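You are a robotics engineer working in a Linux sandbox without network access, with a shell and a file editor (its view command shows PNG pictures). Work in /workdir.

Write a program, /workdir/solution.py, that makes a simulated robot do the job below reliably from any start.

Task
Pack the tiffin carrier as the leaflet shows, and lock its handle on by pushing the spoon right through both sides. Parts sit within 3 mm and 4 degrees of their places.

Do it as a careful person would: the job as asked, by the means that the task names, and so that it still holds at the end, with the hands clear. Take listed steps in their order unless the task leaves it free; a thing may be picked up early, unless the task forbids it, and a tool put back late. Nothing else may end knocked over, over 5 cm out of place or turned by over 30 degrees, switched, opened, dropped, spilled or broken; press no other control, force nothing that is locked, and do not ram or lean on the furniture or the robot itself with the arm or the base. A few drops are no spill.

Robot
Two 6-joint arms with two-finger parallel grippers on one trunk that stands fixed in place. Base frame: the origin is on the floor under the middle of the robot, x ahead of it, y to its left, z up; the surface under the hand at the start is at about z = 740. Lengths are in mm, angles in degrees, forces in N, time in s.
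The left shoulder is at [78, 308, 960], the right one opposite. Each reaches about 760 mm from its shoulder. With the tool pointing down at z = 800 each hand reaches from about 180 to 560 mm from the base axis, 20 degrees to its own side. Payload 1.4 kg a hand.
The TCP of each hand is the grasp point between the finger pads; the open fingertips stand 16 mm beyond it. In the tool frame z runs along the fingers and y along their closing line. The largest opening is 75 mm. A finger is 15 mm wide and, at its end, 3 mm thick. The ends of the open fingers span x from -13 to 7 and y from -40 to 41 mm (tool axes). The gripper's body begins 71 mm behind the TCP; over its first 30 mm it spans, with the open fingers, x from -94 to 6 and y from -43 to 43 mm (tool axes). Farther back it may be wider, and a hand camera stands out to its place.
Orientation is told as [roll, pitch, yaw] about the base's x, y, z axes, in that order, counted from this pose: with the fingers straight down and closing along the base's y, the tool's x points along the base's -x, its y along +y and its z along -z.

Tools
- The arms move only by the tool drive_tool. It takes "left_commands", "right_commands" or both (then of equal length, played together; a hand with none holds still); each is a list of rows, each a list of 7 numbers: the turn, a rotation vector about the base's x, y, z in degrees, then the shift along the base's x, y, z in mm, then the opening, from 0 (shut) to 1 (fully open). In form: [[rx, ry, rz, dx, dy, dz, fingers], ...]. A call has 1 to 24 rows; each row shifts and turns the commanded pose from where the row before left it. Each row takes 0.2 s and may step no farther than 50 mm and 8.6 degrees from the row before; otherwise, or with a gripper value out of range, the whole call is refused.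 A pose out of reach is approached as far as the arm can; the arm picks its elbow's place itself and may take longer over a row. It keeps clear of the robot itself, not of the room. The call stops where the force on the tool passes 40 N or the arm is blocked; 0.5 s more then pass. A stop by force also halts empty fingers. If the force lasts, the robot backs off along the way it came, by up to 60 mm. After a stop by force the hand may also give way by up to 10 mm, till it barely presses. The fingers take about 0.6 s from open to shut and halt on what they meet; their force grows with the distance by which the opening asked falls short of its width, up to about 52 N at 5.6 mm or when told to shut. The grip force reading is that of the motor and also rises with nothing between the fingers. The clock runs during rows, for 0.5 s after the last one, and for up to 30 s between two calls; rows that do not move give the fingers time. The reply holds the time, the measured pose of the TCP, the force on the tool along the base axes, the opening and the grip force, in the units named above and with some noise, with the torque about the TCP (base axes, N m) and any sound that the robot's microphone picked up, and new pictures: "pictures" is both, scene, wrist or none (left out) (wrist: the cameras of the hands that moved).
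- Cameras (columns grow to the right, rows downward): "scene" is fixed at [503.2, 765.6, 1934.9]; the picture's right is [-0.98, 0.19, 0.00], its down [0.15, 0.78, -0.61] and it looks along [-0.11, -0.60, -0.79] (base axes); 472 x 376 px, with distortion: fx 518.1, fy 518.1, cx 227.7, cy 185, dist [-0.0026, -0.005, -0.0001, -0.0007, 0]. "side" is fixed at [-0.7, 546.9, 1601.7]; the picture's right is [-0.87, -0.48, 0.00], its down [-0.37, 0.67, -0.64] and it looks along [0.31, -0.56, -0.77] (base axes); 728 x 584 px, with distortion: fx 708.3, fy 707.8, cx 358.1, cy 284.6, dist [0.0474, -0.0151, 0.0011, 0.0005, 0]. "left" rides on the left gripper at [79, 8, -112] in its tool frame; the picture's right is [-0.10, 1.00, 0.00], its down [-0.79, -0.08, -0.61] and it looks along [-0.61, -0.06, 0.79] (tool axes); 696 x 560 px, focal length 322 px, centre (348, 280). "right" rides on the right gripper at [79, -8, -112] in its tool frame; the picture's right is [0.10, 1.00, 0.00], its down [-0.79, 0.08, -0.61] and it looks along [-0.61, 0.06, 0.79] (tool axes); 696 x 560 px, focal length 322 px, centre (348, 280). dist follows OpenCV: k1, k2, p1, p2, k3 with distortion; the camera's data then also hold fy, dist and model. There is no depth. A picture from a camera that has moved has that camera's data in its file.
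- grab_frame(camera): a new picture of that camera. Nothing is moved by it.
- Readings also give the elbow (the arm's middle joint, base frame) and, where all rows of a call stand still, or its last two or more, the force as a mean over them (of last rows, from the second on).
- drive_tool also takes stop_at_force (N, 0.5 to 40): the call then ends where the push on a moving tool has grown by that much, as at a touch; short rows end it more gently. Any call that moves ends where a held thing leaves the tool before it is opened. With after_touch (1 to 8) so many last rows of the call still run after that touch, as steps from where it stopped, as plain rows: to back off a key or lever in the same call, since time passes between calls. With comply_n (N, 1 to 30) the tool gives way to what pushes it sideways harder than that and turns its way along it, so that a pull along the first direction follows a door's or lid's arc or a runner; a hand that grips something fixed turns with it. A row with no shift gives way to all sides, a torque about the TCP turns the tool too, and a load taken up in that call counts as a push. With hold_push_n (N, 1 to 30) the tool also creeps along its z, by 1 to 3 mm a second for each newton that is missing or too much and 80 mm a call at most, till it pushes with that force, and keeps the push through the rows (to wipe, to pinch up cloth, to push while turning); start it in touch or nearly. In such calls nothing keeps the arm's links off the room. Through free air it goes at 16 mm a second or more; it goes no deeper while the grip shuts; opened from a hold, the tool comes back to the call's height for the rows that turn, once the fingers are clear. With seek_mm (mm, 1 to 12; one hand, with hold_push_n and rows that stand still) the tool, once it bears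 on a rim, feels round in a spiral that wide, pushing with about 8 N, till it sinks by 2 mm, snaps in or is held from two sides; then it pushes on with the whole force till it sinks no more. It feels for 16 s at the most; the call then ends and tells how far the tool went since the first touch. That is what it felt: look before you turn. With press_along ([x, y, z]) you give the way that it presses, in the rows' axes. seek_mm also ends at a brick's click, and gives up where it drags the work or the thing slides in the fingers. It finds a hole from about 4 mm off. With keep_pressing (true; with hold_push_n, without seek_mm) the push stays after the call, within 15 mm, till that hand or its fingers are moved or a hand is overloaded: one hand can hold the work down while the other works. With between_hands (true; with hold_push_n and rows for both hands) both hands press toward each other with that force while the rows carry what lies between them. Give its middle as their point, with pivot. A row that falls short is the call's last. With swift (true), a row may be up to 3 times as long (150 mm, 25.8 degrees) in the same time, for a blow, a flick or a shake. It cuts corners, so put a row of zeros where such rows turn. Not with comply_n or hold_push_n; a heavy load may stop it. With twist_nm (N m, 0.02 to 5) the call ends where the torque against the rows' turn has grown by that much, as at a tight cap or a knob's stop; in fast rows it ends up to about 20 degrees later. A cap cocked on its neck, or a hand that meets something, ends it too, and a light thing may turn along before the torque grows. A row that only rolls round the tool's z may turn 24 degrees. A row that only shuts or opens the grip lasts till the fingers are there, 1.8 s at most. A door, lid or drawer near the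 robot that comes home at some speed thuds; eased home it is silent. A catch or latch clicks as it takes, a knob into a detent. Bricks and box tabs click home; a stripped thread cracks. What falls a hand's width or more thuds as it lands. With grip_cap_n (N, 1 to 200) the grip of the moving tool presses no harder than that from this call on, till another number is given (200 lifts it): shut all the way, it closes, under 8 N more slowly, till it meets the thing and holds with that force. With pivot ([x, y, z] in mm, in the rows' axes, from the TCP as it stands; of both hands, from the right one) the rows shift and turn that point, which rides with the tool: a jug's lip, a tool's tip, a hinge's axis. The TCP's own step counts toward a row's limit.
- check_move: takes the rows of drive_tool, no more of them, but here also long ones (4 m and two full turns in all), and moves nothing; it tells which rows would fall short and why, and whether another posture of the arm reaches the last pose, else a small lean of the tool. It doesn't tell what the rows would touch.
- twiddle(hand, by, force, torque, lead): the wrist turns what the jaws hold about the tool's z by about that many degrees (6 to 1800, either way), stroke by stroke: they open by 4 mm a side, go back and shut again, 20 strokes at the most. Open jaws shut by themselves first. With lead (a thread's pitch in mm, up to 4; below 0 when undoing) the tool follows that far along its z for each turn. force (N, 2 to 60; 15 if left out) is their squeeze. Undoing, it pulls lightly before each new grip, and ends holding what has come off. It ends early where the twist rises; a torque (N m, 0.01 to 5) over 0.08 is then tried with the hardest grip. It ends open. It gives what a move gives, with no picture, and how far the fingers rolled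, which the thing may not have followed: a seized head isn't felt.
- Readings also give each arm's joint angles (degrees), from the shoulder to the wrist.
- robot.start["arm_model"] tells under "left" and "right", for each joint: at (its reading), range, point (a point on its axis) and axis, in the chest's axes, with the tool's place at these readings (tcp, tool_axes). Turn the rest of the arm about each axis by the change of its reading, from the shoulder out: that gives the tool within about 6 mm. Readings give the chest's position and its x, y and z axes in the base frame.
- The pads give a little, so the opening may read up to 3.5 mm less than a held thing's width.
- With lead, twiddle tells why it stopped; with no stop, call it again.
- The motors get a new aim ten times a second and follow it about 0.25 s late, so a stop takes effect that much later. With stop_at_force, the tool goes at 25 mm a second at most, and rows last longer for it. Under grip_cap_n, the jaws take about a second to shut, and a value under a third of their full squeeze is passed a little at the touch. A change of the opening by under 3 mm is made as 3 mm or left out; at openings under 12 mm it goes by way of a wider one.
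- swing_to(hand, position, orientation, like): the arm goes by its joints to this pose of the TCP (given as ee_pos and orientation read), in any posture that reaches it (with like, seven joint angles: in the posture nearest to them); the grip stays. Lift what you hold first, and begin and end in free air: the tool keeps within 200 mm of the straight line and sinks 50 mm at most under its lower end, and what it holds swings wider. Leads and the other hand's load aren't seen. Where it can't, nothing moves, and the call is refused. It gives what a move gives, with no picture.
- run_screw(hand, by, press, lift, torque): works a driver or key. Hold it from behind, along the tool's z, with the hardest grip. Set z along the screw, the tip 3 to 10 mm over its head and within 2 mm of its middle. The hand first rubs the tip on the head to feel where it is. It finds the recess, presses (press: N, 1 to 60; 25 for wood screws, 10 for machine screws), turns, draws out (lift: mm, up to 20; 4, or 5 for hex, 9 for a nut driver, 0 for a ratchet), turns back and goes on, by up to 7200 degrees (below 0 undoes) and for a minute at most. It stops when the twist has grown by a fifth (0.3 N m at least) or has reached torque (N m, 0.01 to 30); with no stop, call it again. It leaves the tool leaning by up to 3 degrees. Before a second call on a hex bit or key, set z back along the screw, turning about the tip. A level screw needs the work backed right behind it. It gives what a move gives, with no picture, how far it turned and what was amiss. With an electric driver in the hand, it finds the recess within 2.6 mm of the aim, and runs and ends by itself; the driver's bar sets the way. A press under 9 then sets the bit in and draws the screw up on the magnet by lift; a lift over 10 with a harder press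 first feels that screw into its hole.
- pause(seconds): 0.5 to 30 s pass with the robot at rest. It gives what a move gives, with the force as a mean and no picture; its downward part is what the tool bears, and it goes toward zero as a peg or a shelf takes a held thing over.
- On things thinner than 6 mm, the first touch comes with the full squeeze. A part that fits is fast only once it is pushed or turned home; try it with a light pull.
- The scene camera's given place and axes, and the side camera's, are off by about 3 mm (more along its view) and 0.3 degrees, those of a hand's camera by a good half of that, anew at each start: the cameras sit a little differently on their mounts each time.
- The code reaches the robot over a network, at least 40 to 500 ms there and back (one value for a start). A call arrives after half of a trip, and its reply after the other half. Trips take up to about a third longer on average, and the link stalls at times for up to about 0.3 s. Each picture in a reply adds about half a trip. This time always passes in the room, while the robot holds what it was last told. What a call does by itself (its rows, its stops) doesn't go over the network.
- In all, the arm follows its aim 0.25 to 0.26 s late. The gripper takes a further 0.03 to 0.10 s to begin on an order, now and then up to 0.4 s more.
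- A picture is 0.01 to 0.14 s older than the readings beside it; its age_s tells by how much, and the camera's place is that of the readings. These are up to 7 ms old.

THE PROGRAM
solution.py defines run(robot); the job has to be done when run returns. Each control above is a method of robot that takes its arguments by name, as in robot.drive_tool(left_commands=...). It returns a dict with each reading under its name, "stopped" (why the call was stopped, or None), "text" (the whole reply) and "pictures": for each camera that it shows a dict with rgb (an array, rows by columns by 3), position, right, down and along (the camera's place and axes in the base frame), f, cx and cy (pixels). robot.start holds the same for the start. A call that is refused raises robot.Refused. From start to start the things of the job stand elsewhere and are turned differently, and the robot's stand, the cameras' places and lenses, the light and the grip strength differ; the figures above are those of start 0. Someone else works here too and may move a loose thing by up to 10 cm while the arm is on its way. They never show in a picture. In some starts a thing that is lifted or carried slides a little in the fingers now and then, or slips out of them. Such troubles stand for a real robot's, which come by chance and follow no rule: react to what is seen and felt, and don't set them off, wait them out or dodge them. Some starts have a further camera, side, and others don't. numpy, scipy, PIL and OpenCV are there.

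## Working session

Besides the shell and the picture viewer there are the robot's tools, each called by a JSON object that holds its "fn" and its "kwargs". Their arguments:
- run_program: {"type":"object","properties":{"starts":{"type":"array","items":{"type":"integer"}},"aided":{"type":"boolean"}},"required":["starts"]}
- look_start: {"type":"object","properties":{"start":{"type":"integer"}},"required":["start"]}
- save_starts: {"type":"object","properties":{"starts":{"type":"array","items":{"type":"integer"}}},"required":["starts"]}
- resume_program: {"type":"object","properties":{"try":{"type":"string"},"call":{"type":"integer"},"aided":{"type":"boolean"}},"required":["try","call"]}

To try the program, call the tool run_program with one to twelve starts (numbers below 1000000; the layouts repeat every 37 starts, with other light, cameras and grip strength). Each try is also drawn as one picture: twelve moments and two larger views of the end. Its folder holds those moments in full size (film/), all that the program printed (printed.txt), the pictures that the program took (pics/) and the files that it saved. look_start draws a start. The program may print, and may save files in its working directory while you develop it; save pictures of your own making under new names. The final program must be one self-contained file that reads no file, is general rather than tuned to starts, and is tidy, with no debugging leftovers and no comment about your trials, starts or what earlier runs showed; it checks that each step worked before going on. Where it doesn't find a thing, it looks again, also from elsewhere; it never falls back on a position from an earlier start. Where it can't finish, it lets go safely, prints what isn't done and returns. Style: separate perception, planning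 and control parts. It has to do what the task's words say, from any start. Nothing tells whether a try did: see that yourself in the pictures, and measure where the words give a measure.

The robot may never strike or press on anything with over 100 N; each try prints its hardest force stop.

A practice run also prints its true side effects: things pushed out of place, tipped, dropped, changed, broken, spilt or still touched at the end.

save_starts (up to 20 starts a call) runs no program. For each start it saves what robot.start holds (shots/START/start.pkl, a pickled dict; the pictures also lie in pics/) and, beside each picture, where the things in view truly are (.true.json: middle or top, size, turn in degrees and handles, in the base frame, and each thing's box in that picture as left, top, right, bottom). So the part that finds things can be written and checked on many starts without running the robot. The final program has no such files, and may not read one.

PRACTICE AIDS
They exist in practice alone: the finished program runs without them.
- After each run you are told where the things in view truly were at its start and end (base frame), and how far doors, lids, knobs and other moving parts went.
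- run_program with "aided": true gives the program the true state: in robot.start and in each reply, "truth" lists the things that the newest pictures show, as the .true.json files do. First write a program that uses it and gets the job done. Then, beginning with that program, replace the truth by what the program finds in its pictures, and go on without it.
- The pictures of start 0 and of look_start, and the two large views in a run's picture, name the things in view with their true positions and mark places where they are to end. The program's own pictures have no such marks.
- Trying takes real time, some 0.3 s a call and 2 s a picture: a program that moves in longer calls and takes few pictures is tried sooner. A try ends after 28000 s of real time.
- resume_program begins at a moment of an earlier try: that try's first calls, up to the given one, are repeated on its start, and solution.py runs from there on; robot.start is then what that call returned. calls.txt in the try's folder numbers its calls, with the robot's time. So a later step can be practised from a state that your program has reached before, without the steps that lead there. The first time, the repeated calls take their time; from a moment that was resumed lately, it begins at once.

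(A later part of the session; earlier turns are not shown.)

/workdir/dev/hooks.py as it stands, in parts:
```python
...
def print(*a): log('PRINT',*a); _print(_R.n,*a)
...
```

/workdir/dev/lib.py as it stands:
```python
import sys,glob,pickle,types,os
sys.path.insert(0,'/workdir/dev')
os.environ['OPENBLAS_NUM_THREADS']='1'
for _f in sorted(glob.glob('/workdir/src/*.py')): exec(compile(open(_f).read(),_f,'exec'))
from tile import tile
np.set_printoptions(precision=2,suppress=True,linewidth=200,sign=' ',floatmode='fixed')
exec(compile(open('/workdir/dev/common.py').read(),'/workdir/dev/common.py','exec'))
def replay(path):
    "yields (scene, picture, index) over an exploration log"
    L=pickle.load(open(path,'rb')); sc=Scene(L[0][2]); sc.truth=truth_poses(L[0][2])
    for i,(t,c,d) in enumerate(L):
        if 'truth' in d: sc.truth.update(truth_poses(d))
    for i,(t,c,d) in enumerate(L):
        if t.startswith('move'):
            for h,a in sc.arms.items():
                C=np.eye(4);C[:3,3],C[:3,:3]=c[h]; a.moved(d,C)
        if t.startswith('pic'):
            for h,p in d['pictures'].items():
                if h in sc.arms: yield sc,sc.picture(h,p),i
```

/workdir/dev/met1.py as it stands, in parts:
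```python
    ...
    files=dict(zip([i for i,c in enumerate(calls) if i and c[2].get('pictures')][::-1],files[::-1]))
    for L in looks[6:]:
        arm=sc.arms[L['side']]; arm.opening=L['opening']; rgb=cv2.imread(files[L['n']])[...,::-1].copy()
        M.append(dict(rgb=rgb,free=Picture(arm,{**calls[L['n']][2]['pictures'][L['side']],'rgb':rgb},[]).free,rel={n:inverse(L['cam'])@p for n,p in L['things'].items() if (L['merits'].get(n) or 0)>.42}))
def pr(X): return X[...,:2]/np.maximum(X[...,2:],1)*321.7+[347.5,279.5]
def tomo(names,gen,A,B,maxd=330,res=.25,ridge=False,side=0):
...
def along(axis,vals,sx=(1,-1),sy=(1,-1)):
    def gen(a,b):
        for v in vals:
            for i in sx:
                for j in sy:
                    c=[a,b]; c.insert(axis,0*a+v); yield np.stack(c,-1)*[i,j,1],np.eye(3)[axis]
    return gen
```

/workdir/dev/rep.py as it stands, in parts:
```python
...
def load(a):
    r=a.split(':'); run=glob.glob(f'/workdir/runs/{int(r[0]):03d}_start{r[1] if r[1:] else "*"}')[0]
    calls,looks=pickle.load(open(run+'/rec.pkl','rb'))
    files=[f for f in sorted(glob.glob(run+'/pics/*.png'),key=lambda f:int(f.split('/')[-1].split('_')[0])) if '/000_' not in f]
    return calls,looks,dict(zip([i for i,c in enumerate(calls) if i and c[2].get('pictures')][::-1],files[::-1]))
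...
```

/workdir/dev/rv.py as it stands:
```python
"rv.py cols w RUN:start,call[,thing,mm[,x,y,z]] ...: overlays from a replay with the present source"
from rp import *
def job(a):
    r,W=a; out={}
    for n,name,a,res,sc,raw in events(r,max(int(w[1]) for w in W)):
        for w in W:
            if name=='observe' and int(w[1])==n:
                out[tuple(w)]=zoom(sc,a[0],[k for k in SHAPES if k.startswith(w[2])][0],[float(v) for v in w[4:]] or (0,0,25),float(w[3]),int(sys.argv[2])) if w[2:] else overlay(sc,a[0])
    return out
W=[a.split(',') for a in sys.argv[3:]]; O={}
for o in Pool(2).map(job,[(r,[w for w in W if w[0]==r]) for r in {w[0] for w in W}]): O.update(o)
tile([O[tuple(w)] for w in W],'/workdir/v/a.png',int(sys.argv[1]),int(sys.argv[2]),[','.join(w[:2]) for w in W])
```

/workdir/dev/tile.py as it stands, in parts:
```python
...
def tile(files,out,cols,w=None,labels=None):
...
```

View /workdir/v/a.png

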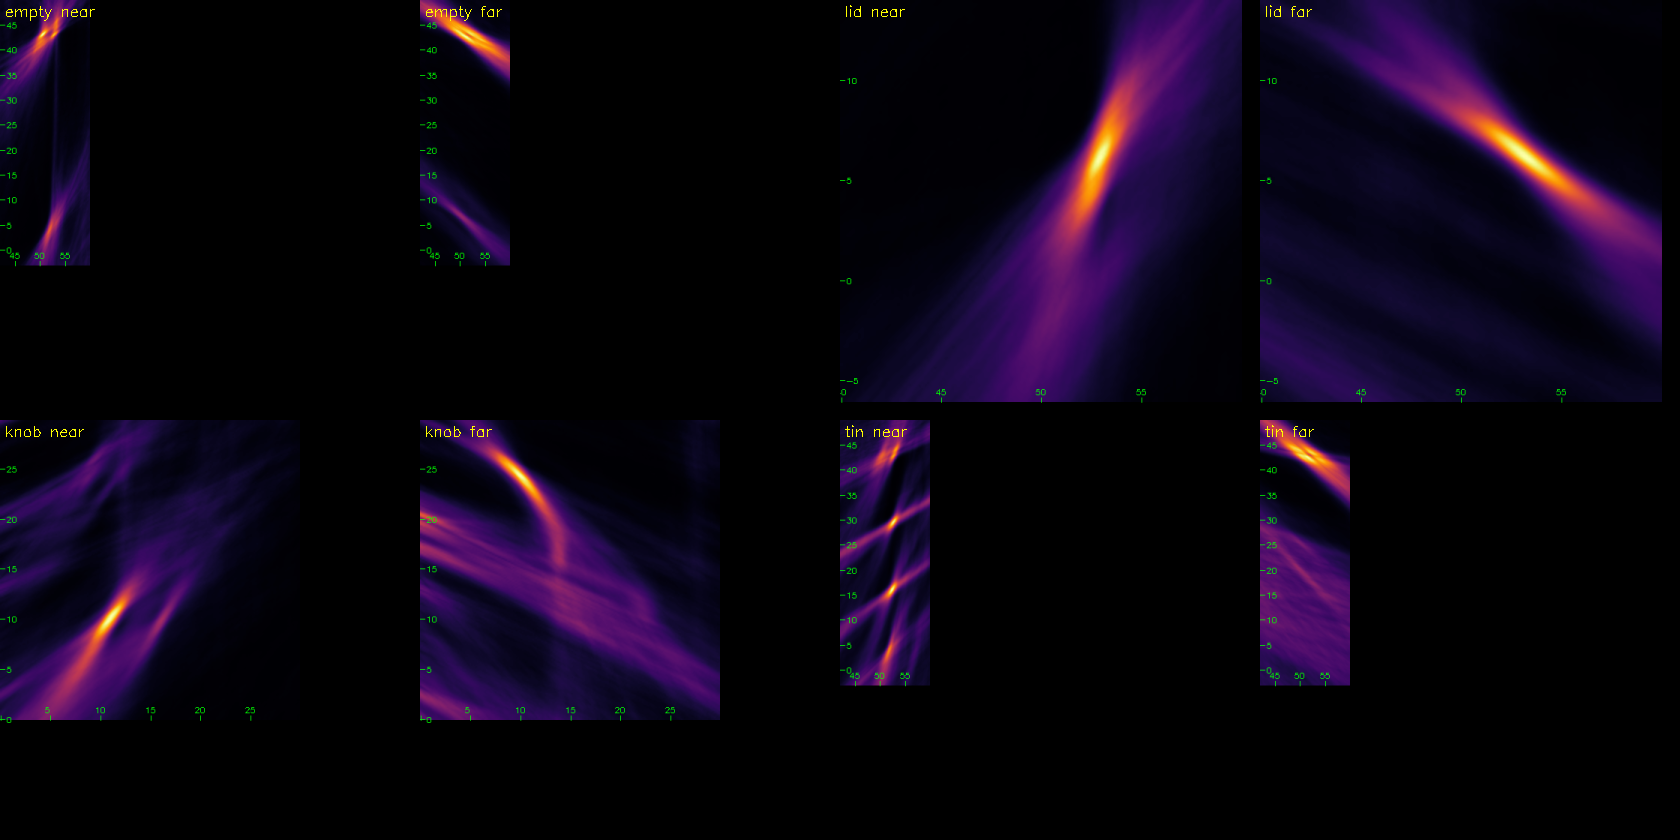

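```bash
cd /workdir/dev && ./lq 19:5 140 200 | cut -c1-210 | head -30; python3 - <<'E'
import json,glob
for s in (5,21):
    d=json.load(open(sorted(glob.glob(f'/workdir/shots/{s}/pics/*scene*.true.json'))[0]))
    d=d if isinstance(d,list) else d.get('things',d)
    print([(t['name'],t['size']) for t in d])
E
```

```text
140 slide r[-0.3 1.6 0.9]
141 look r fram 65 lid 67  142 travel r[-1.4 -2.3 -0.4]
143 look r empt 78 fram 63 lid 49 spoo 62  e [-0.1 1.3 69.3] t0.2 true [-0.4 0.9 69] t0
143 SITS True [-0.4 1.4 0.1] spinac est [-0.4 1.4 69.1] t0 true [-0.4 0.9 69] t0
143 DONE spinach tin t 343.4
143 PLAN bean tin left 28 direct yaw 340 t10 way [0 -70 16] 144 travel r[0.5 0 0] 145 travel l[1.1 2.4 2.2]
146 look l lid 76 spoo 73 e [-212.3 27.4 22.1] t0 true [-212.2 29.1 22] t0 147 slide l[-1.1 3.3 -0.7]
148 look l lid 73 hand 84 spoo 59 e [-212.2 27.4 22.1] t0 true [-212.2 29.1 22] t0 149 slide l[-0.8 2.5 -0.9]
150 look l lid 69 hand 84 spoo 57 e [-212.2 27.4 22.1] t0 true [-212.2 29.1 22] t0 151 R [-0.6 0.3 0.7] 152 fingers l 0 -> 3.1 55.2 153 slide l[1.1 -0.4 -0]
154 look l lid 79 spoo 63 e [-212.1 27.8 47.3] t0.4 true [-212.2 29.1 47] t1
154 PLAN bean tin left 22 direct yaw 340 t10 way [0 -70 16] 155 travel l[-0 -1.5 -0.1]
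156 look l lid 69 fram 69 empt 79 pick 86 e [2.2 -69.6 123.8] t0.3 true [0.8 -70.3 124] t0 157 R [1.2 0.7 -0.9] 158 slide l[-0.8 -1.9 -1.1]
159 look l lid 73 fram 70 e [3.3 -30.3 123.4] t0.2 true [2.3 -30.9 123] t0 160 slide l[-1 -1.1 1]
161 look l fram 75 lid 76 empt 69 pick 82 e [2 -0.8 124.3] t0.2 true [1.8 -1.4 124] t0 162 slide l[-1 -0.9 0.8]
163 look l fram 73 lid 77 empt 69 e [1.5 -0.5 117.5] t0.2 true [0.4 -0.9 118] t0 164 R [-0.4 -1.4 -2] 165 R [-0.5 0.3 0.8] 166 R [0.2 -0.2 -0.3]
167 look l fram 72 lid 77 empt 68 e [0.5 0.2 107.9] t0.3 true [0 0 108] t0 168 fingers l 17 -> 17.2 0.1 169 slide l[-1.8 -0.6 0.6]
170 look l fram 73 lid 74 empt 75 pick 87 171 travel l[-2.7 0 -1.4]
172 look l fram 66 empt 71 pick 89 curd 55 spoo 68  e [0.2 0.5 107.8] t0.3 true [0 0 108] t0
172 SITS True [0.2 0 0] bean t est [0.1 0.2 108] t0 true [0 0 108] t0
172 DONE bean tin t 407.5
172 PLAN empty tin right 20 direct yaw 180 t20 way [0 70 16] 173 travel l[-0.3 1.5 -2.5] 174 travel r[1.4 -1.6 2.4]
175 look r pick 76 empt 67 fram 33 hand 29 spoo 79  e [89.9 115.9 22.3] t0 true [89.9 114.8 22] t0 176 slide r[0 -1.5 0.1]
177 look r pick 56 empt 59 hand 35 spoo 73  e [89.9 115.9 22.3] t0 true [89.9 114.8 22] t0 178 slide r[-0.5 -0.3 1.2]
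179 look r empt 53 hand 42  e [89.9 115.9 22.3] t0 true [89.9 114.8 22] t0 180 R [0.1 1.3 0.3] 181 R [-0.5 -1.1 0.4] 182 R [-0.2 -1.8 -0.2] 183 R [-0.8 0.2 1] 184 fingers r 0 -> 3.1 55 185 slide r[3.6 -1.4 0.1]
186 look r empt 35 hand 31 spoo 78  e [88 119 47.3] t1.2 true [87.8 117.1 47] t0
186 PLAN empty tin right 14 direct yaw 185 t19 way [0 70 16] 187 travel r[2.1 2.3 1.1]
188 look r empt 27 fram 58 lid 64 spoo 86  e [-3.4 73 164.7] t1.2 true [-2.9 72.6 164] t0
188 PRINT Trying again: the empty tin is not where it was.
188 PLAN empty tin right 11 direct yaw 185 t19 way [0 70 16] 189 travel r[2.5 1.3 1.5]
190 look r empt 29 fram 60 lid 57 spoo 86  e [-2 73 164.6] t0.9 true [-1.6 72.1 164] t1
[('tiffin frame', [116.0, 114.0, 212.0]), ('rice tin', [106.0, 106.0, 44.0]), ('spinach tin', [106.0, 106.0, 44.0]), ('bean tin', [106.0, 106.0, 44.0]), ('empty tin', [106.0, 106.0, 44.0]), ('curd cup', [43.0, 43.0, 26.0]), ('pickle cup', [43.0, 43.0, 26.0]), ('tiffin lid', [106.0, 106.0, 26.0]), ('tiffin handle', [124.0, 32.0, 69.0]), ('locking spoon', [182.0, 31.0, 8.0]), ('spoon rest', [120.0, 36.0, 20.0])]
[('tiffin frame', [116.0, 114.0, 212.0]), ('rice tin', [106.0, 106.0, 44.0]), ('spinach tin', [106.0, 106.0, 44.0]), ('bean tin', [106.0, 106.0, 44.0]), ('empty tin', [106.0, 106.0, 44.0]), ('curd cup', [43.0, 43.0, 26.0]), ('pickle cup', [43.0, 43.0, 26.0]), ('tiffin lid', [106.0, 106.0, 26.0]), ('tiffin handle', [124.0, 32.0, 69.0]), ('locking spoon', [182.0, 31.0, 8.0]), ('spoon rest', [120.0, 36.0, 20.0])]
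```

```bash
cd /workdir/dev && python3 view.py 19:5 3 620 175,empty,70,0,0,40 186,empty,70,0,0,40 188,empty,70,0,0,40
```

```text
(no output)
```

View /workdir/v/a.png

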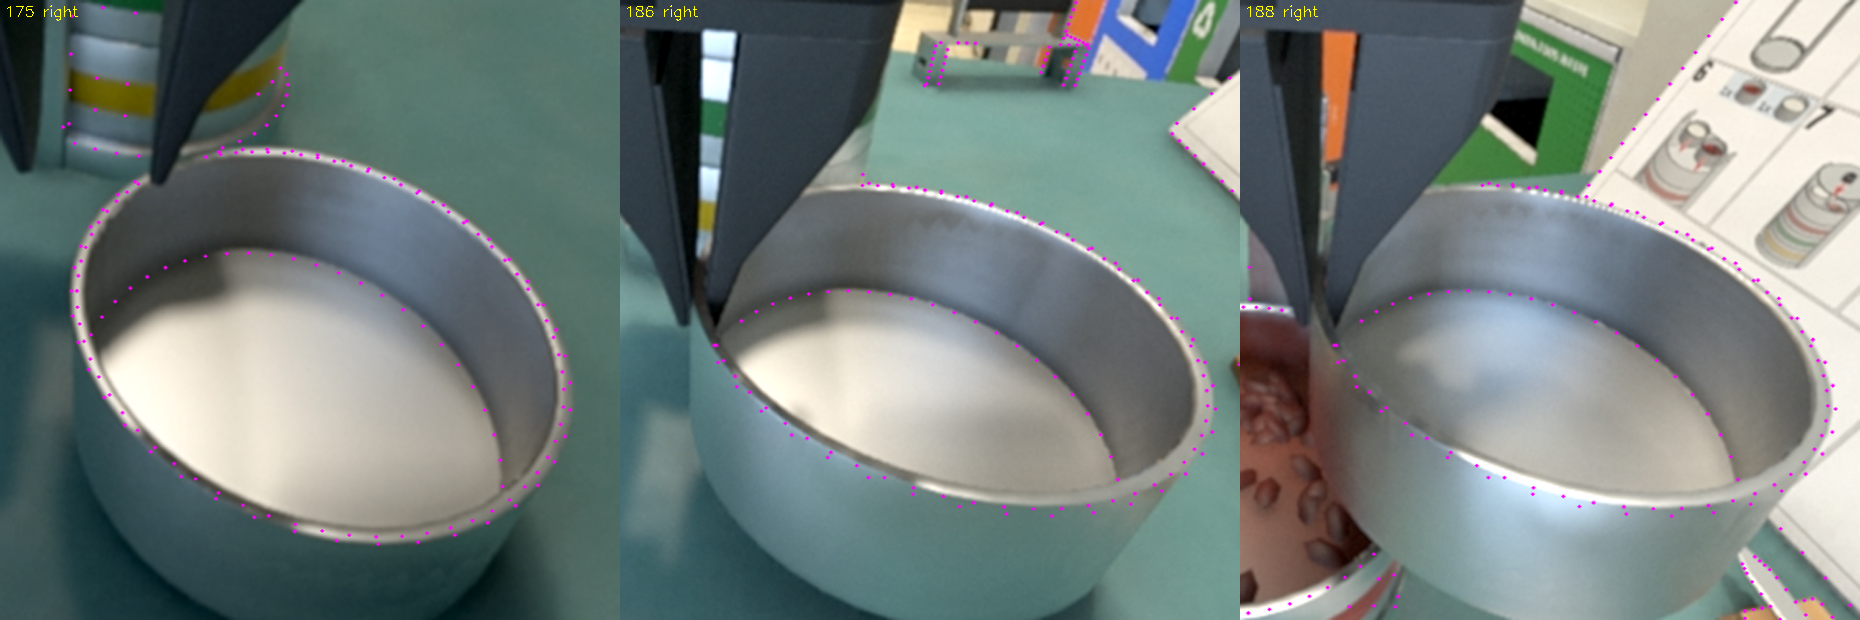

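```bash
cd /workdir/dev && ./lq 19:40 212 290 | cut -c1-190 | head -42
```

```text
212 look r fram 70 pick 90 lid 69 hand 47 e [-0.3 -0.7 109.7] t0.1 true [0 0 110] t0 213 R [0.1 0.5 0.1]
214 look r fram 69 pick 90 lid 71 hand 39 e [-1.5 -1.2 108.4] t0.2 true [-0.9 -0.4 108] t0 215 R [-0.4 -0.1 0.1]
216 look r fram 69 pick 89 lid 67 hand 36 e [-0.7 -1.1 108.4] t0.1 true [-0.9 -0.4 108] t0 217 fingers r 17 -> 16.8 0.2 218 slide r[1.2 1.3 -0.4]
219 look r fram 68 pick 93 lid 62 hand 56 spoo 72 220 travel r[2.8 0.7 1.9]
221 look r fram 71 pick 82 lid 69 hand 34 spoo 91 e [-0.6 -0.9 108.3] t0.1 true [0 0 108] t0
221 SITS True [-1 -0.9 -0] bean t est [-1 -0.9 108] t0 true [0 0 108] t0
221 DONE bean tin t 415.1
221 PLAN empty tin right 22 direct yaw 180 t20 way [0 70 16]
222 TEXT stopped in row 12 (right hand): the held thing left the tool; the commanded pose is now the measured one
223 PRINT Trying again: the right arm stopped short.
223 PLAN empty tin right 22 direct yaw 180 t20 way [0 70 16] 224 travel r[15.9 11.6 36.2]
225 look r empt 63 hand 22 spoo? 8 e [217.5 201 21.6] t0 true [125.4 -21.8 21] t0 FRAME TILT 1 226 slide r[20.3 2.9 63.6]
227 look r empt 13 hand 20 spoo? 8 227 search empty tin 1 0.00 [491 -453 740] 1 ('empty tin' [486 -413 762] 144 0 [740 784]) e [217.5 201 21.6] t0 true [115 -32.4 18] t0 FRAME TILT 4 228 sli
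228 PRINT Trying again: the empty tin is not where it was. 229 travel r[1.7 -12.3 -9.5]
230 look r curd 87 pick 2 fram 10 lid 26 empt 64 spoo 79
230 PLAN empty tin right 22 direct yaw 180 t20 way [0 70 16] 231 travel r[-7.9 18 35.9]
232 look r empt 65 fram 14 hand? 11 spoo? 16 e [217.6 202.1 21.6] t0 true [144.3 4.2 21] t0 FRAME TILT 1 233 slide r[-12.6 17.9 63.8]
234 look r empt 12 fram 12 hand? 8 spoo? 10 234 search empty tin 1 0.00 [492 -454 740] 1 ('empty tin' [486 -413 762] 144 0 [740 784]) e [217.6 202.1 21.6] t0 true [144.1 3.2 21] t0 FRAME TIL
235 PRINT Trying again: the empty tin is not where it was. 236 travel r[1.3 -0.6 1.8]
237 look r curd 90 pick 96 fram 2 lid 71 empt 44 spoo? 19 238 travel l[-3 -1.3 0.9]
239 look l lid 78 pick 85 fram? 8 empt? 7 hand 44 240 travel l[-2.2 2.6 0.7] 241 travel r[0.9 -0 1.9]
242 look r curd 91 pick 96 fram? 1 lid 73 empt 44 spoo? 19 242 search spoon 1 0.00 [557 -261 756] -91 ('spoon' [540 -218 760] -88 0 [756 764]) 243 travel r[0.4 -0.5 0.6]
244 look r fram? 2 empt 59 hand 50 spoo 49
244 PRINT Trying again: the frame is nowhere to be seen. 245 travel r[0.3 -0.7 1.7]
246 look r curd 91 pick 96 fram? 2 lid 72 empt 47 spoo? 19 246 search frame 1 0.21 [426 -303 740] -80 ('frame' [408 -270 846] -77 0 [740 952]) 247 travel r[0.9 -1.8 1]
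248 look r curd 89 pick 92 fram 36 lid 71 empt 47 spoo 91
248 PLAN empty tin right 28 direct yaw 345 t0 way [0 -70 16] 249 travel r[0.3 -2.7 -0.2]
250 look r fram 55 empt 66 curd 67 e [157.8 41.2 21.9] t0 true [156.9 43.8 22] t0 251 slide r[-0.1 -1.3 0.1]
252 look r fram 61 empt 58 curd 78 e [157.8 41.9 21.9] t0.1 true [156.9 43.8 22] t0 253 slide r[-0.6 -2.2 -0]
254 look r fram 58 empt 58 curd 73 e [157.8 41.9 21.8] t0 true [156.9 43.8 22] t0 255 R [0.4 -1.7 -0.9] 256 R [0.2 -0.8 0.5] 257 fingers r 0 -> 3.3 55.1 258 slide r[1.7 -1.1 0.2]
259 look r empt 43 fram 50 curd 64 e [159.6 42.3 48.7] t0.7 true [159.1 44.4 48] t0
259 PLAN empty tin right 19 direct yaw 345 t1 way [0 -70 16] 260 travel r[-1.4 -2.4 -0.1]
261 look r empt 43 fram 68 curd 91 e [1.5 -69.6 162.1] t0.5 true [1.3 -70.1 162] t1 262 R [-1.1 -1.5 1.2] 263 slide r[-1.4 0.9 1.1]
264 look r empt 41 fram 61 curd 88 spoo 63 e [-2.1 -32.3 163.3] t0.5 true [-2.3 -32.3 163] t1 265 slide r[-1.1 0.3 0.6]
266 look r empt 41 fram 57 curd 87 spoo 63 e [-1.9 -1.8 163.4] t0.3 true [-1.4 -1.7 162] t1 267 slide r[0.2 -0.1 0.3]
268 look r empt 42 fram 53 curd 88 spoo 58 e [-2.3 -0.6 156.2] t0.3 true [-2.2 -0.5 156] t1 269 R [1.1 0.4 1.4] 270 R [1.5 -0.2 1.1] 271 R [1.3 -0.1 0.8] 272 R [1 0.4 0.8] 273 R [-0.4 -1 1.2
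274 look r empt 49 fram 59 curd 86 spoo 64 e [-0.8 -0.7 148.4] t0.2 true [-0.2 -1 148] t1 275 fingers r 17 -> 17.2 0.1 276 slide r[-1.2 -0.5 -2.5]
277 look r empt 64 fram 58 curd 88 spoo 73 279 travel r[-5.2 -0.3 -3.9]
280 look r empt 72 fram 65 curd 84 pick 96 lid 75 hand 48 spoo 76 e [0.1 -0.5 147.9] t0.5 true [-1 0.2 147] t0
280 SITS True [0.4 -0.4 0.1] empty est [-0 -0.5 147.1] t0.1 true [-1 0.2 147] t0
280 DONE empty tin t 523.5
280 PLAN pickle cup right 32 direct yaw 180 t6 way [0 0 50] 281 travel r[-6.2 -5.3 -4.6]
```

```bash
cd /workdir/dev && ./lq 19:40 318 400 | cut -c1-200 | head -30; echo; ./lq 19:43 215 232 | cut -c1-200
```

```text
318 slide r[0.6 0.5 -0.2]
319 look r pick 65 empt 70 fram 61 curd 85 lid 79 hand 49 spoo 79 320 travel r[-0.1 0.5 -0.5]
321 look r pick 72 empt 66 fram 61 lid 74 spoo 83 e [24.4 0.5 145.4] t0.5 true [23.8 0.7 145] t0
321 SITS True [0.2 0.8 -0.1] pickle est [24.2 0.8 144.9] t0 true [23.8 0.7 145] t0
321 DONE pickle cup t 610.1
321 PLAN curd cup right 34 direct yaw 0 t6 way [0 0 50] 322 travel r[-0.5 -2 1.3]
323 look r curd 71 lid 69 e [86.5 -198.4 12.8] t0.1 true [86 -196.4 13] t0 324 slide r[-0.7 -2 0.5]
325 look r curd 42 lid 68 e [86.5 -198.4 12.8] t0.1 true [86 -196.4 13] t0 326 slide r[0.3 -1.7 0.1]
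327 look r curd 47 lid 66 e [86.5 -198.4 12.9] t0.1 true [86 -196.4 13] t0 328 R [0.4 -2.2 0.2] 329 R [-0.8 -0.6 0.7] 330 R [0.6 -0.5 0.2] 331 fingers r 0 -> 41.2 54.4 332 slide r[1.7 0.2 0.3]
333 look r curd 71 lid 66 e [87.4 -196.5 38.5] t2.5 true [87.5 -194.7 39] t0
333 PLAN curd cup right 29 direct yaw 0 t3 way [0 0 50] 334 travel r[-1.1 1.3 -2.6]
335 look r curd 70 pick 78 empt 59 fram 57 spoo 77 e [-25.3 -1 192.1] t1.9 true [-25.9 -1.2 194] t3 336 R [0.3 3.3 -2.2] 337 R [-0.2 2.9 0.2] 338 slide r[-0.8 1.2 0]
339 look r curd 72 pick 94 empt 45 fram 60 spoo 74 e [-25.4 -1.6 153.5] t0.8 true [-25.9 -1.2 155] t1 340 R [-0.2 0.7 0.4] 341 R [0.3 -1.4 0.1]
342 look r curd 72 pick 91 empt 48 fram 63 spoo 78 e [-23.7 -0.3 145.1] t0.2 true [-23.5 0.3 146] t1 343 fingers r 50 -> 50.2 0.1 344 slide r[0.2 1.4 -0]
345 look r pick 93 curd 52 empt 57 fram 58 spoo 83 346 travel r[-0.6 1.2 0.3]
347 look r pick 92 curd 25 empt 46 fram 57 spoo 90 347 search curd cup 1 0.00 [417 -280 872] -80 ('curd cup' [403 -247 885] 162 0 [872 898]) e [-23.7 -0.5 145.2] t1.8 true [-23.5 0.3 145] t0
347 PRINT Trying again: the curd cup is not where it was. 348 travel r[-0.2 -0.7 0.5]
349 look r curd 57 pick 91 empt 31 fram 52 lid 73 spoo 78
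349 PLAN curd cup right 36 direct yaw 0 t6 way [0 0 50] 350 travel r[0.9 -0.1 0.2]
351 look r curd 49 pick 92 empt 67 fram 63 spoo 81 e [-23.8 -0.4 145.5] t0.9 true [-23.5 0.3 145] t0 352 slide r[-0.6 0.1 -0.4]
353 look r curd 52 pick 90 empt 48 fram 61 spoo 80 e [-23.9 -0.5 145.6] t1.1 true [-23.5 0.3 145] t0 354 slide r[-1.2 -0.6 -0.9]
355 look r curd 59 pick 88 empt 40 fram 60 spoo 78 e [-23.9 -0.5 145.6] t1.3 true [-23.5 0.3 145] t0 356 R [-0.3 -1.1 -1.1] 357 R [-0.1 -0.4 -0.2] 358 fingers r 0 -> 41.2 55.1
358 PLAN curd cup right 23 direct yaw 0 t6 way [0 0 50] 359 slide r[0.5 -0.5 -0.3]
360 look r curd 63 pick 90 empt 52 fram 61 spoo 79 e [-23.6 0.3 153.8] t0.3 true [-23.3 1.3 154] t1 361 R [-0.9 -1.4 0.2] 362 R [-0.1 -0.5 -0.2] 363 R [0.4 0.7 1.1]
364 look r curd 63 pick 87 empt 44 fram 65 spoo 79 e [-25.7 -0.4 145.9] t0.3 true [-25.7 -0.2 146] t1 365 R [1 0.7 0.6]
366 look r curd 65 pick 91 empt 52 fram 63 spoo 80 e [-25.3 0.7 145.7] t0.2 true [-25.3 1.7 146] t1 367 R [0 1.5 1]
368 look r curd 62 pick 83 empt 46 fram 62 spoo 78 e [-25.1 0 146.1] t0 true [-24.5 0.5 146] t1 369 fingers r 50 -> 50.2 0.1 370 slide r[1 1.5 -0.2]
371 look r curd 52 pick 92 empt 59 fram 62 spoo 81 372 travel r[-1.2 0 2.1]
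373 look r curd 27 pick 89 empt 45 fram 56 spoo 90 373 search curd cup 1 0.00 [417 -280 873] -81 ('curd cup' [403 -246 885] 162 0 [872 898]) e [-24.7 0.1 146] t1.6 true [-24.5 0.5 145] t0
373 PRINT Trying again: the curd cup is not where it was. 374 travel r[0.3 -1.4 1.1]

215 R [-1 0.2 0.8]
216 look r empt 56 fram 63 lid 76 spoo 83  e [23.9 -1.3 146] t0 true [24.4 -0.4 146] t0 217 fingers r 50 -> 50.2 0 218 slide r[-0.1 0.7 1.4]
219 look r pick 37 empt 54 fram 66 lid 52 spoo 80  220 travel r[-1.6 -0.9 0.4]
221 look r pick 52 empt 43 fram 65 hand 57 spoo 65  e [26.9 -3 148] t0.9 true [24.4 -0.4 145] t0
221 SITS True [1.2 -1 0.4] pickle est [25.2 -1 145.4] t0 true [24.4 -0.4 145] t0
221 DONE pickle cup t 410.2
221 PLAN curd cup right 38 direct yaw 180 t42 way [0 0 50] 222 travel r[-2 1.2 1.2]
223 look r curd 48 e [293.8 167.6 13.5] t0 true [292.8 168.6 13] t0 224 slide r[-4.5 -0.9 -1.2]
225 look r curd? 30 225 search curd cup 1 0.00 [385 -384 740] 0 ('curd cup' [394 -382 753] -55 0 [740 766]) e [293.8 167.6 13.5] t0 true [292.8 168.6 13] t0 226 slide r[-0.4 0.1 1.2]
226 PRINT Trying again: the curd cup is not where it was. 227 travel r[-0.2 0.5 0.5]
228 look r curd 74 empt 82 fram 65 lid 72 hand 54 spoo 70 
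228 PLAN curd cup right 38 direct yaw 180 t42 way [0 0 50] 229 travel r[-1.7 1.2 0.2]
230 look r curd 48 e [293.8 167.7 13.5] t0 true [292.8 168.6 13] t0 231 slide r[-3.9 1.4 0.9]
232 look r curd 32 e [293.8 167.7 13.5] t0 true [292.8 168.6 13] t0 
```

```bash
cd /workdir/dev && python3 rv.py 4 440 19:40,345,curd,45 19:40,347,curd,45 19:40,325,curd,45 19:43,225,curd,45 19:43,221,pick,55 19:43,219,pick,55 19:43,223,curd,45 19:40,323,curd,45
```

```text
(no output)
```

View /workdir/v/a.png

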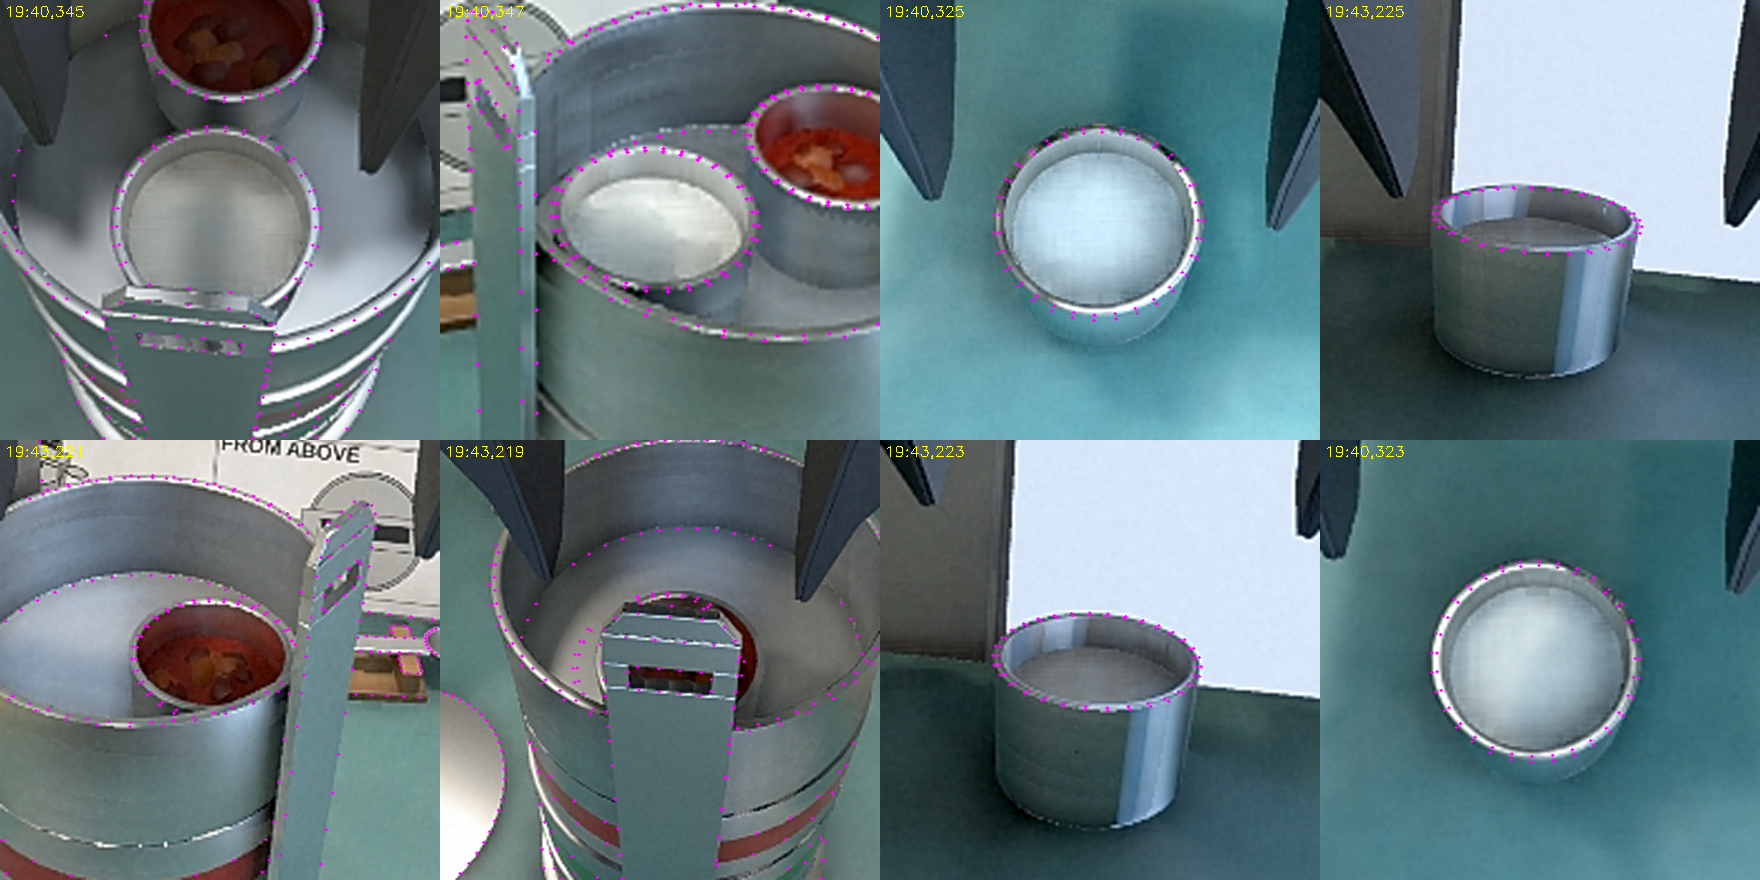

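```bash
cd /workdir/dev && ./lq 19:43 286 408 'look|est' | grep -E 'hand|spoo' | sed -E 's/(pick|curd|empt)\?? [0-9]+ //g' | cut -c1-150 | awk 'NR%2==0' | head -40
```

```text
289 look r hand 32 e [-247.3 -155.4 34.4] t0.2 true [-248.2 -154.2 34] t0 yaw 30.7/31
296 look r hand 62 e [-251.5 -153.7 65.6] t0.6 true [-250.2 -153.1 64] t0 yaw 20.2/20
302 look r lid 75 hand 70  e [-0.4 -0.3 251.4] t0.3 true [0 0 251] t0 yaw -0/0
306 look r lid 68 hand 73  e [0.5 1.1 246.1] t2.2 true [-0.3 2.2 244] t1 yaw 0/-1
310 look r lid 70 hand 64  e [-1 -0.3 250.4] t0.8 true [-1.7 -1.1 250] t1 yaw 1.2/1
314 look r lid 71 hand 67  e [-0.6 -0.1 249.7] t0.1 true [-0.8 -0.6 249] t1 yaw 0.3/0
317 look r lid 76 hand 67  e [-4.8 0.7 248.4] t1.6 true [-5 0.3 248] t1 yaw 0.3/0
320 look r hand 67  e [-0 -0.6 251.7] t0.3 true [0 0 252] t1 yaw 0/-1
324 look r lid 75 hand 69  e [0 -0.7 250.2] t0.2 true [-0.8 -0.6 250] t1 yaw 0.2/-1
327 look r lid 76 hand 71  e [0.5 0.1 249.3] t0.1 true [0.8 0.6 249] t1 yaw -0.1/-1
330 look r lid 73 hand 73  e [0.2 0.4 238.6] t0 true [0.8 0.6 239] t0 yaw 0.2/-1
333 look r lid 76 hand 77  e [-0.9 0.1 225.3] t0.3 true [-1.4 0.3 225] t0 yaw 0.3/-1
336 look r lid 75 hand 77  e [-0.8 -0 215.8] t0.5 true [-1.4 0.3 216] t0 yaw 0.3/-1
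340 look r hand 72 lid 69 
342 SITS True [-0.6 -0.1 -1.5] handle est [-1.1 -0.1 213.5] t0.8 true [-1.4 0.3 214] t0 yaw 0.7/-1
347 look r fram 69 spoo 67  e [-29.1 167.2 19.9] t0.2 true [-24.8 169.1 20] t0 yaw 39.2/38
357 look r fram 73 spoo 65  e [-30.9 167.8 46.3] t0.4 true [-26.7 170.2 47] t0 yaw 39/38
363 look r hand 59 fram 57 spoo 66  e [165.4 -1.7 191.6] t0.1 true [166.4 -3.5 193] t1 yaw 0.3/0
366 look r hand 54 fram 64 spoo 71  e [154.7 -2.9 194] t0.5 true [156.2 -4.4 195] t1 yaw 1.5/1
369 look r hand 64 fram 67 spoo 71  e [155.4 0.4 193.7] t0.2 true [157 -0.3 195] t1 yaw -0.2/-1
373 look r hand 65 fram 63 spoo 76  e [155.4 -1 193.9] t0 true [157.3 -2.5 195] t1 yaw 0/0
376 look r hand 64 fram 62 spoo 70  e [140.3 -0.2 192.5] t0.4 true [142.6 -0.3 194] t1 yaw -0.2/-1
379 look r hand 69 fram 64 spoo 68  e [93 1 191.8] t0.7 true [95.4 1.6 194] t2 yaw 0.1/0
382 look r hand 63 fram 62 spoo 67  e [46.6 1.3 191.6] t0.7 true [48.5 1.4 193] t2 yaw 0.2/0
388 look r hand 71 fram 62 spoo 70  e [41.1 -1 193.9] t0.2 true [42.4 -0.3 195] t2 yaw 0.3/0
391 look r hand 69 fram 63 spoo 71  e [41.3 -0.5 193.6] t0 true [43.3 0.2 195] t2 yaw -0/0
396 look r hand 71 fram 64 spoo 65  e [40.8 -0.5 193.9] t0.2 true [42.4 -0.3 195] t3 yaw 0.2/0
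399 look r hand 69 fram 65 spoo 73  e [25.8 0.7 193.9] t0 true [26.9 1.3 195] t3 yaw -0.3/-1
402 look r hand 70 fram 66 spoo 74  e [16.2 -0.5 192.2] t0.2 true [17.2 -0.5 193] t3 yaw 0/0
406 look r spoo 59 hand 50 lid 66 fram 65 
408 SITS True [-0.7 -0.3 0.2] spoon est [16.3 -0.4 191.2] t1 true [17.2 -0.5 191] t0 yaw -0.3/0 
```

```bash
cd /workdir/dev && python3 rv.py 3 600 19:43,303,hand,80,0,0,20 19:43,302,hand,80,0,0,20 19:43,289,hand,70,0,0,30 19:43,370,hand,130,70,0,10 19:43,369,spoon,75,0,0,5 19:43,347,spoon,75,20,0,5
```

```text
(no output)
```

View /workdir/v/a.png

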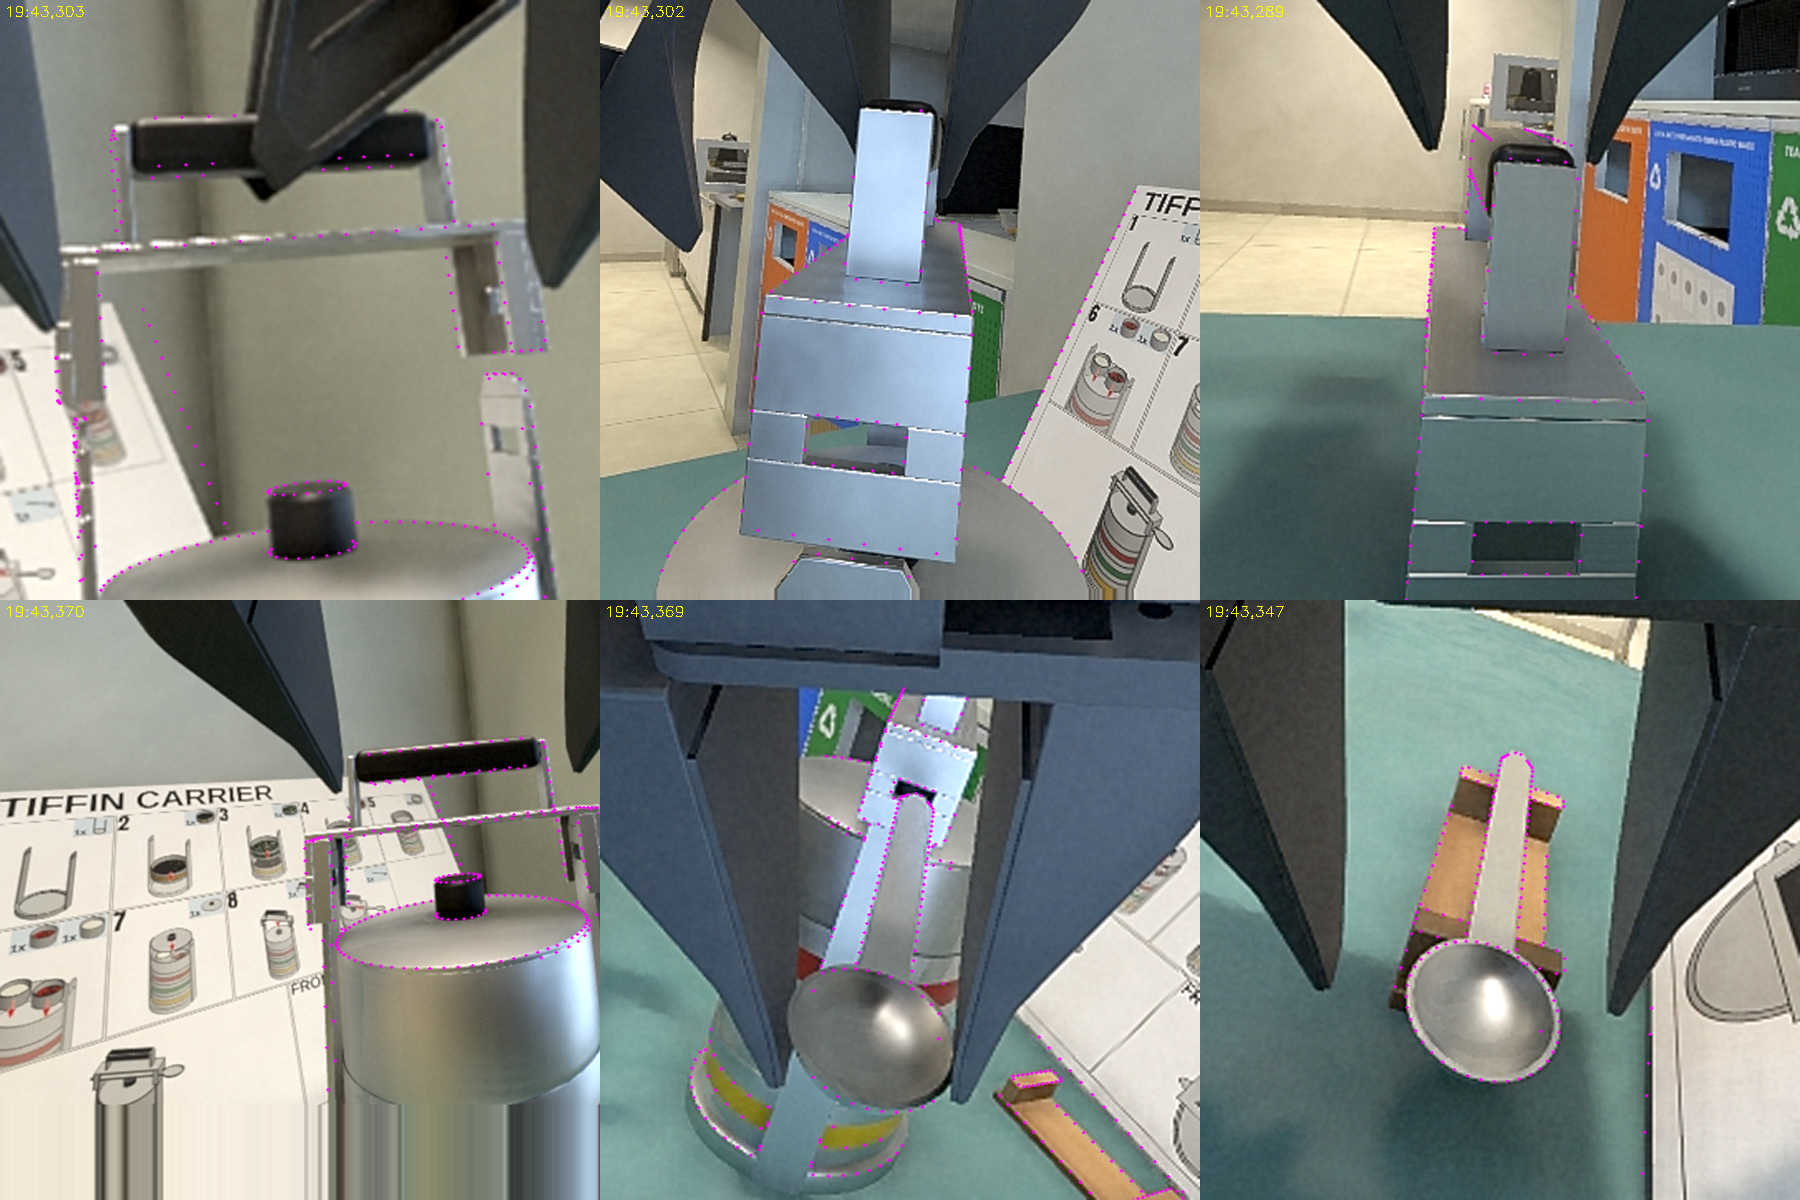

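```bash
cd /workdir/dev && sed -i "s/if (L\['merits'\].get(n) or 0)>.42}))/if (L['merits'].get(n) or 0)>float(os.environ.get('MIN',.42))}))/; s/    for L in looks\[6:\]:/    for L in [l for l in looks[6:] if any((l['merits'].get(n) or 0)>.3 and math.dist(l['cam'][:3,3],l['things'][n][:3,3])<330 for n in os.environ.get('ONLY','frame').split(','))]:/" met1.py && cat > met7.py <<'E'
from met1 import *
ims=[tomo(['handle'],along(0,[15,30]),(0,22),(26,74),300,.15),tomo(['handle'],along(1,[3]),(36,68),(-6,74),300,.2),
tomo(['handle'],along(1,[11]),(46,68),(-6,40),300,.15),tomo(['handle'],along(2,[5,24]),(46,68),(6,22),300,.15),tomo(['handle'],along(2,[44,50]),(36,52),(2,14),300,.15),
tomo(['handle'],along(0,[57]),(8,22),(-6,40),300,.15),tomo(['spoon'],along(0,[-60,-30,0,30],sx=(1,)),(0,12),(-2,12),300,.1),tomo(['spoon'],along(1,[1],sx=(1,)),(-100,-80),(-2,14),300,.1)]
tile(ims,'../v/a.png',4,420,['yz bar','xz y3','xz y11','xy sleeve','xy post','yz sleeve','spoon yz','spoon tip'])
E
RUNS='01[79]' ONLY=handle,spoon MIN=.33 timeout 550 python3 met7.py | sed -E 's/([0-9]\.[0-9][0-9])[0-9]+/\1/g'
```

```text
handle [(6.45, 54.34, 0.54), (6.45, 68.89, 0.52), (15.89, 34.09, 0.49), (6.3, 63.64, 0.42), (7.5, 36.34, 0.4), (18.9, 32.29, 0.4), (6.45, 60.64, 0.39), (6.45, 33.79, 0.38), (6.45, 59.74, 0.38)]
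handle [(62.20, 31.40, 0.56), (62.00, 34.20, 0.54), (42.40, 66.00, 0.54), (45.00, 65.20, 0.54), (44.00, 65.60, 0.54), (40.00, 66.60, 0.53), (57.60, 30.60, 0.52), (37.20, 67.40, 0.52), (50.00, 30.00, 0.52)]
handle [(62.04, 34.20, 0.68), (64.89, 34.35, 0.6), (57.39, 33.90, 0.58), (53.94, 33.75, 0.57), (50.94, 33.60, 0.57), (62.19, 31.35, 0.57), (61.29, 31.35, 0.56), (51.84, 30.15, 0.53), (50.34, 30.00, 0.52)]
handle [(62.04, 15.90, 0.54), (48.54, 17.10, 0.34), (52.89, 16.80, 0.34), (51.39, 16.95, 0.34), (67.59, 15.45, 0.33), (52.44, 18.75, 0.33), (54.39, 18.15, 0.32), (49.14, 19.80, 0.31), (67.89, 14.10, 0.28)]
handle [(44.84, 6.79, 0.59), (42.59, 6.94, 0.55), (50.24, 6.94, 0.41), (37.04, 6.64, 0.35), (37.04, 7.99, 0.33), (43.19, 10.39, 0.24)]
handle [(16.25, 33.90, 0.65), (16.40, 31.05, 0.52), (9.20, 33.90, 0.5), (12.05, 33.90, 0.49), (13.25, 33.90, 0.48), (8.0, 37.05, 0.45), (8.0, 39.90, 0.44), (13.55, 30.60, 0.43), (10.25, 30.60, 0.43)]
spoon [(5.60, 6.10, 0.57), (0.1, -0.59, 0.34)]
spoon [(-90.80, 6.20, 0.4), (-85.00, 8.10, 0.28), (-87.30, 2.60, 0.24), (-88.10, 2.80, 0.24), (-86.30, 2.30, 0.24), (-87.00, 3.50, 0.24), (-89.60, 3.10, 0.24), (-80.10, 9.10, 0.24), (-80.30, 2.10, 0.24)]
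```

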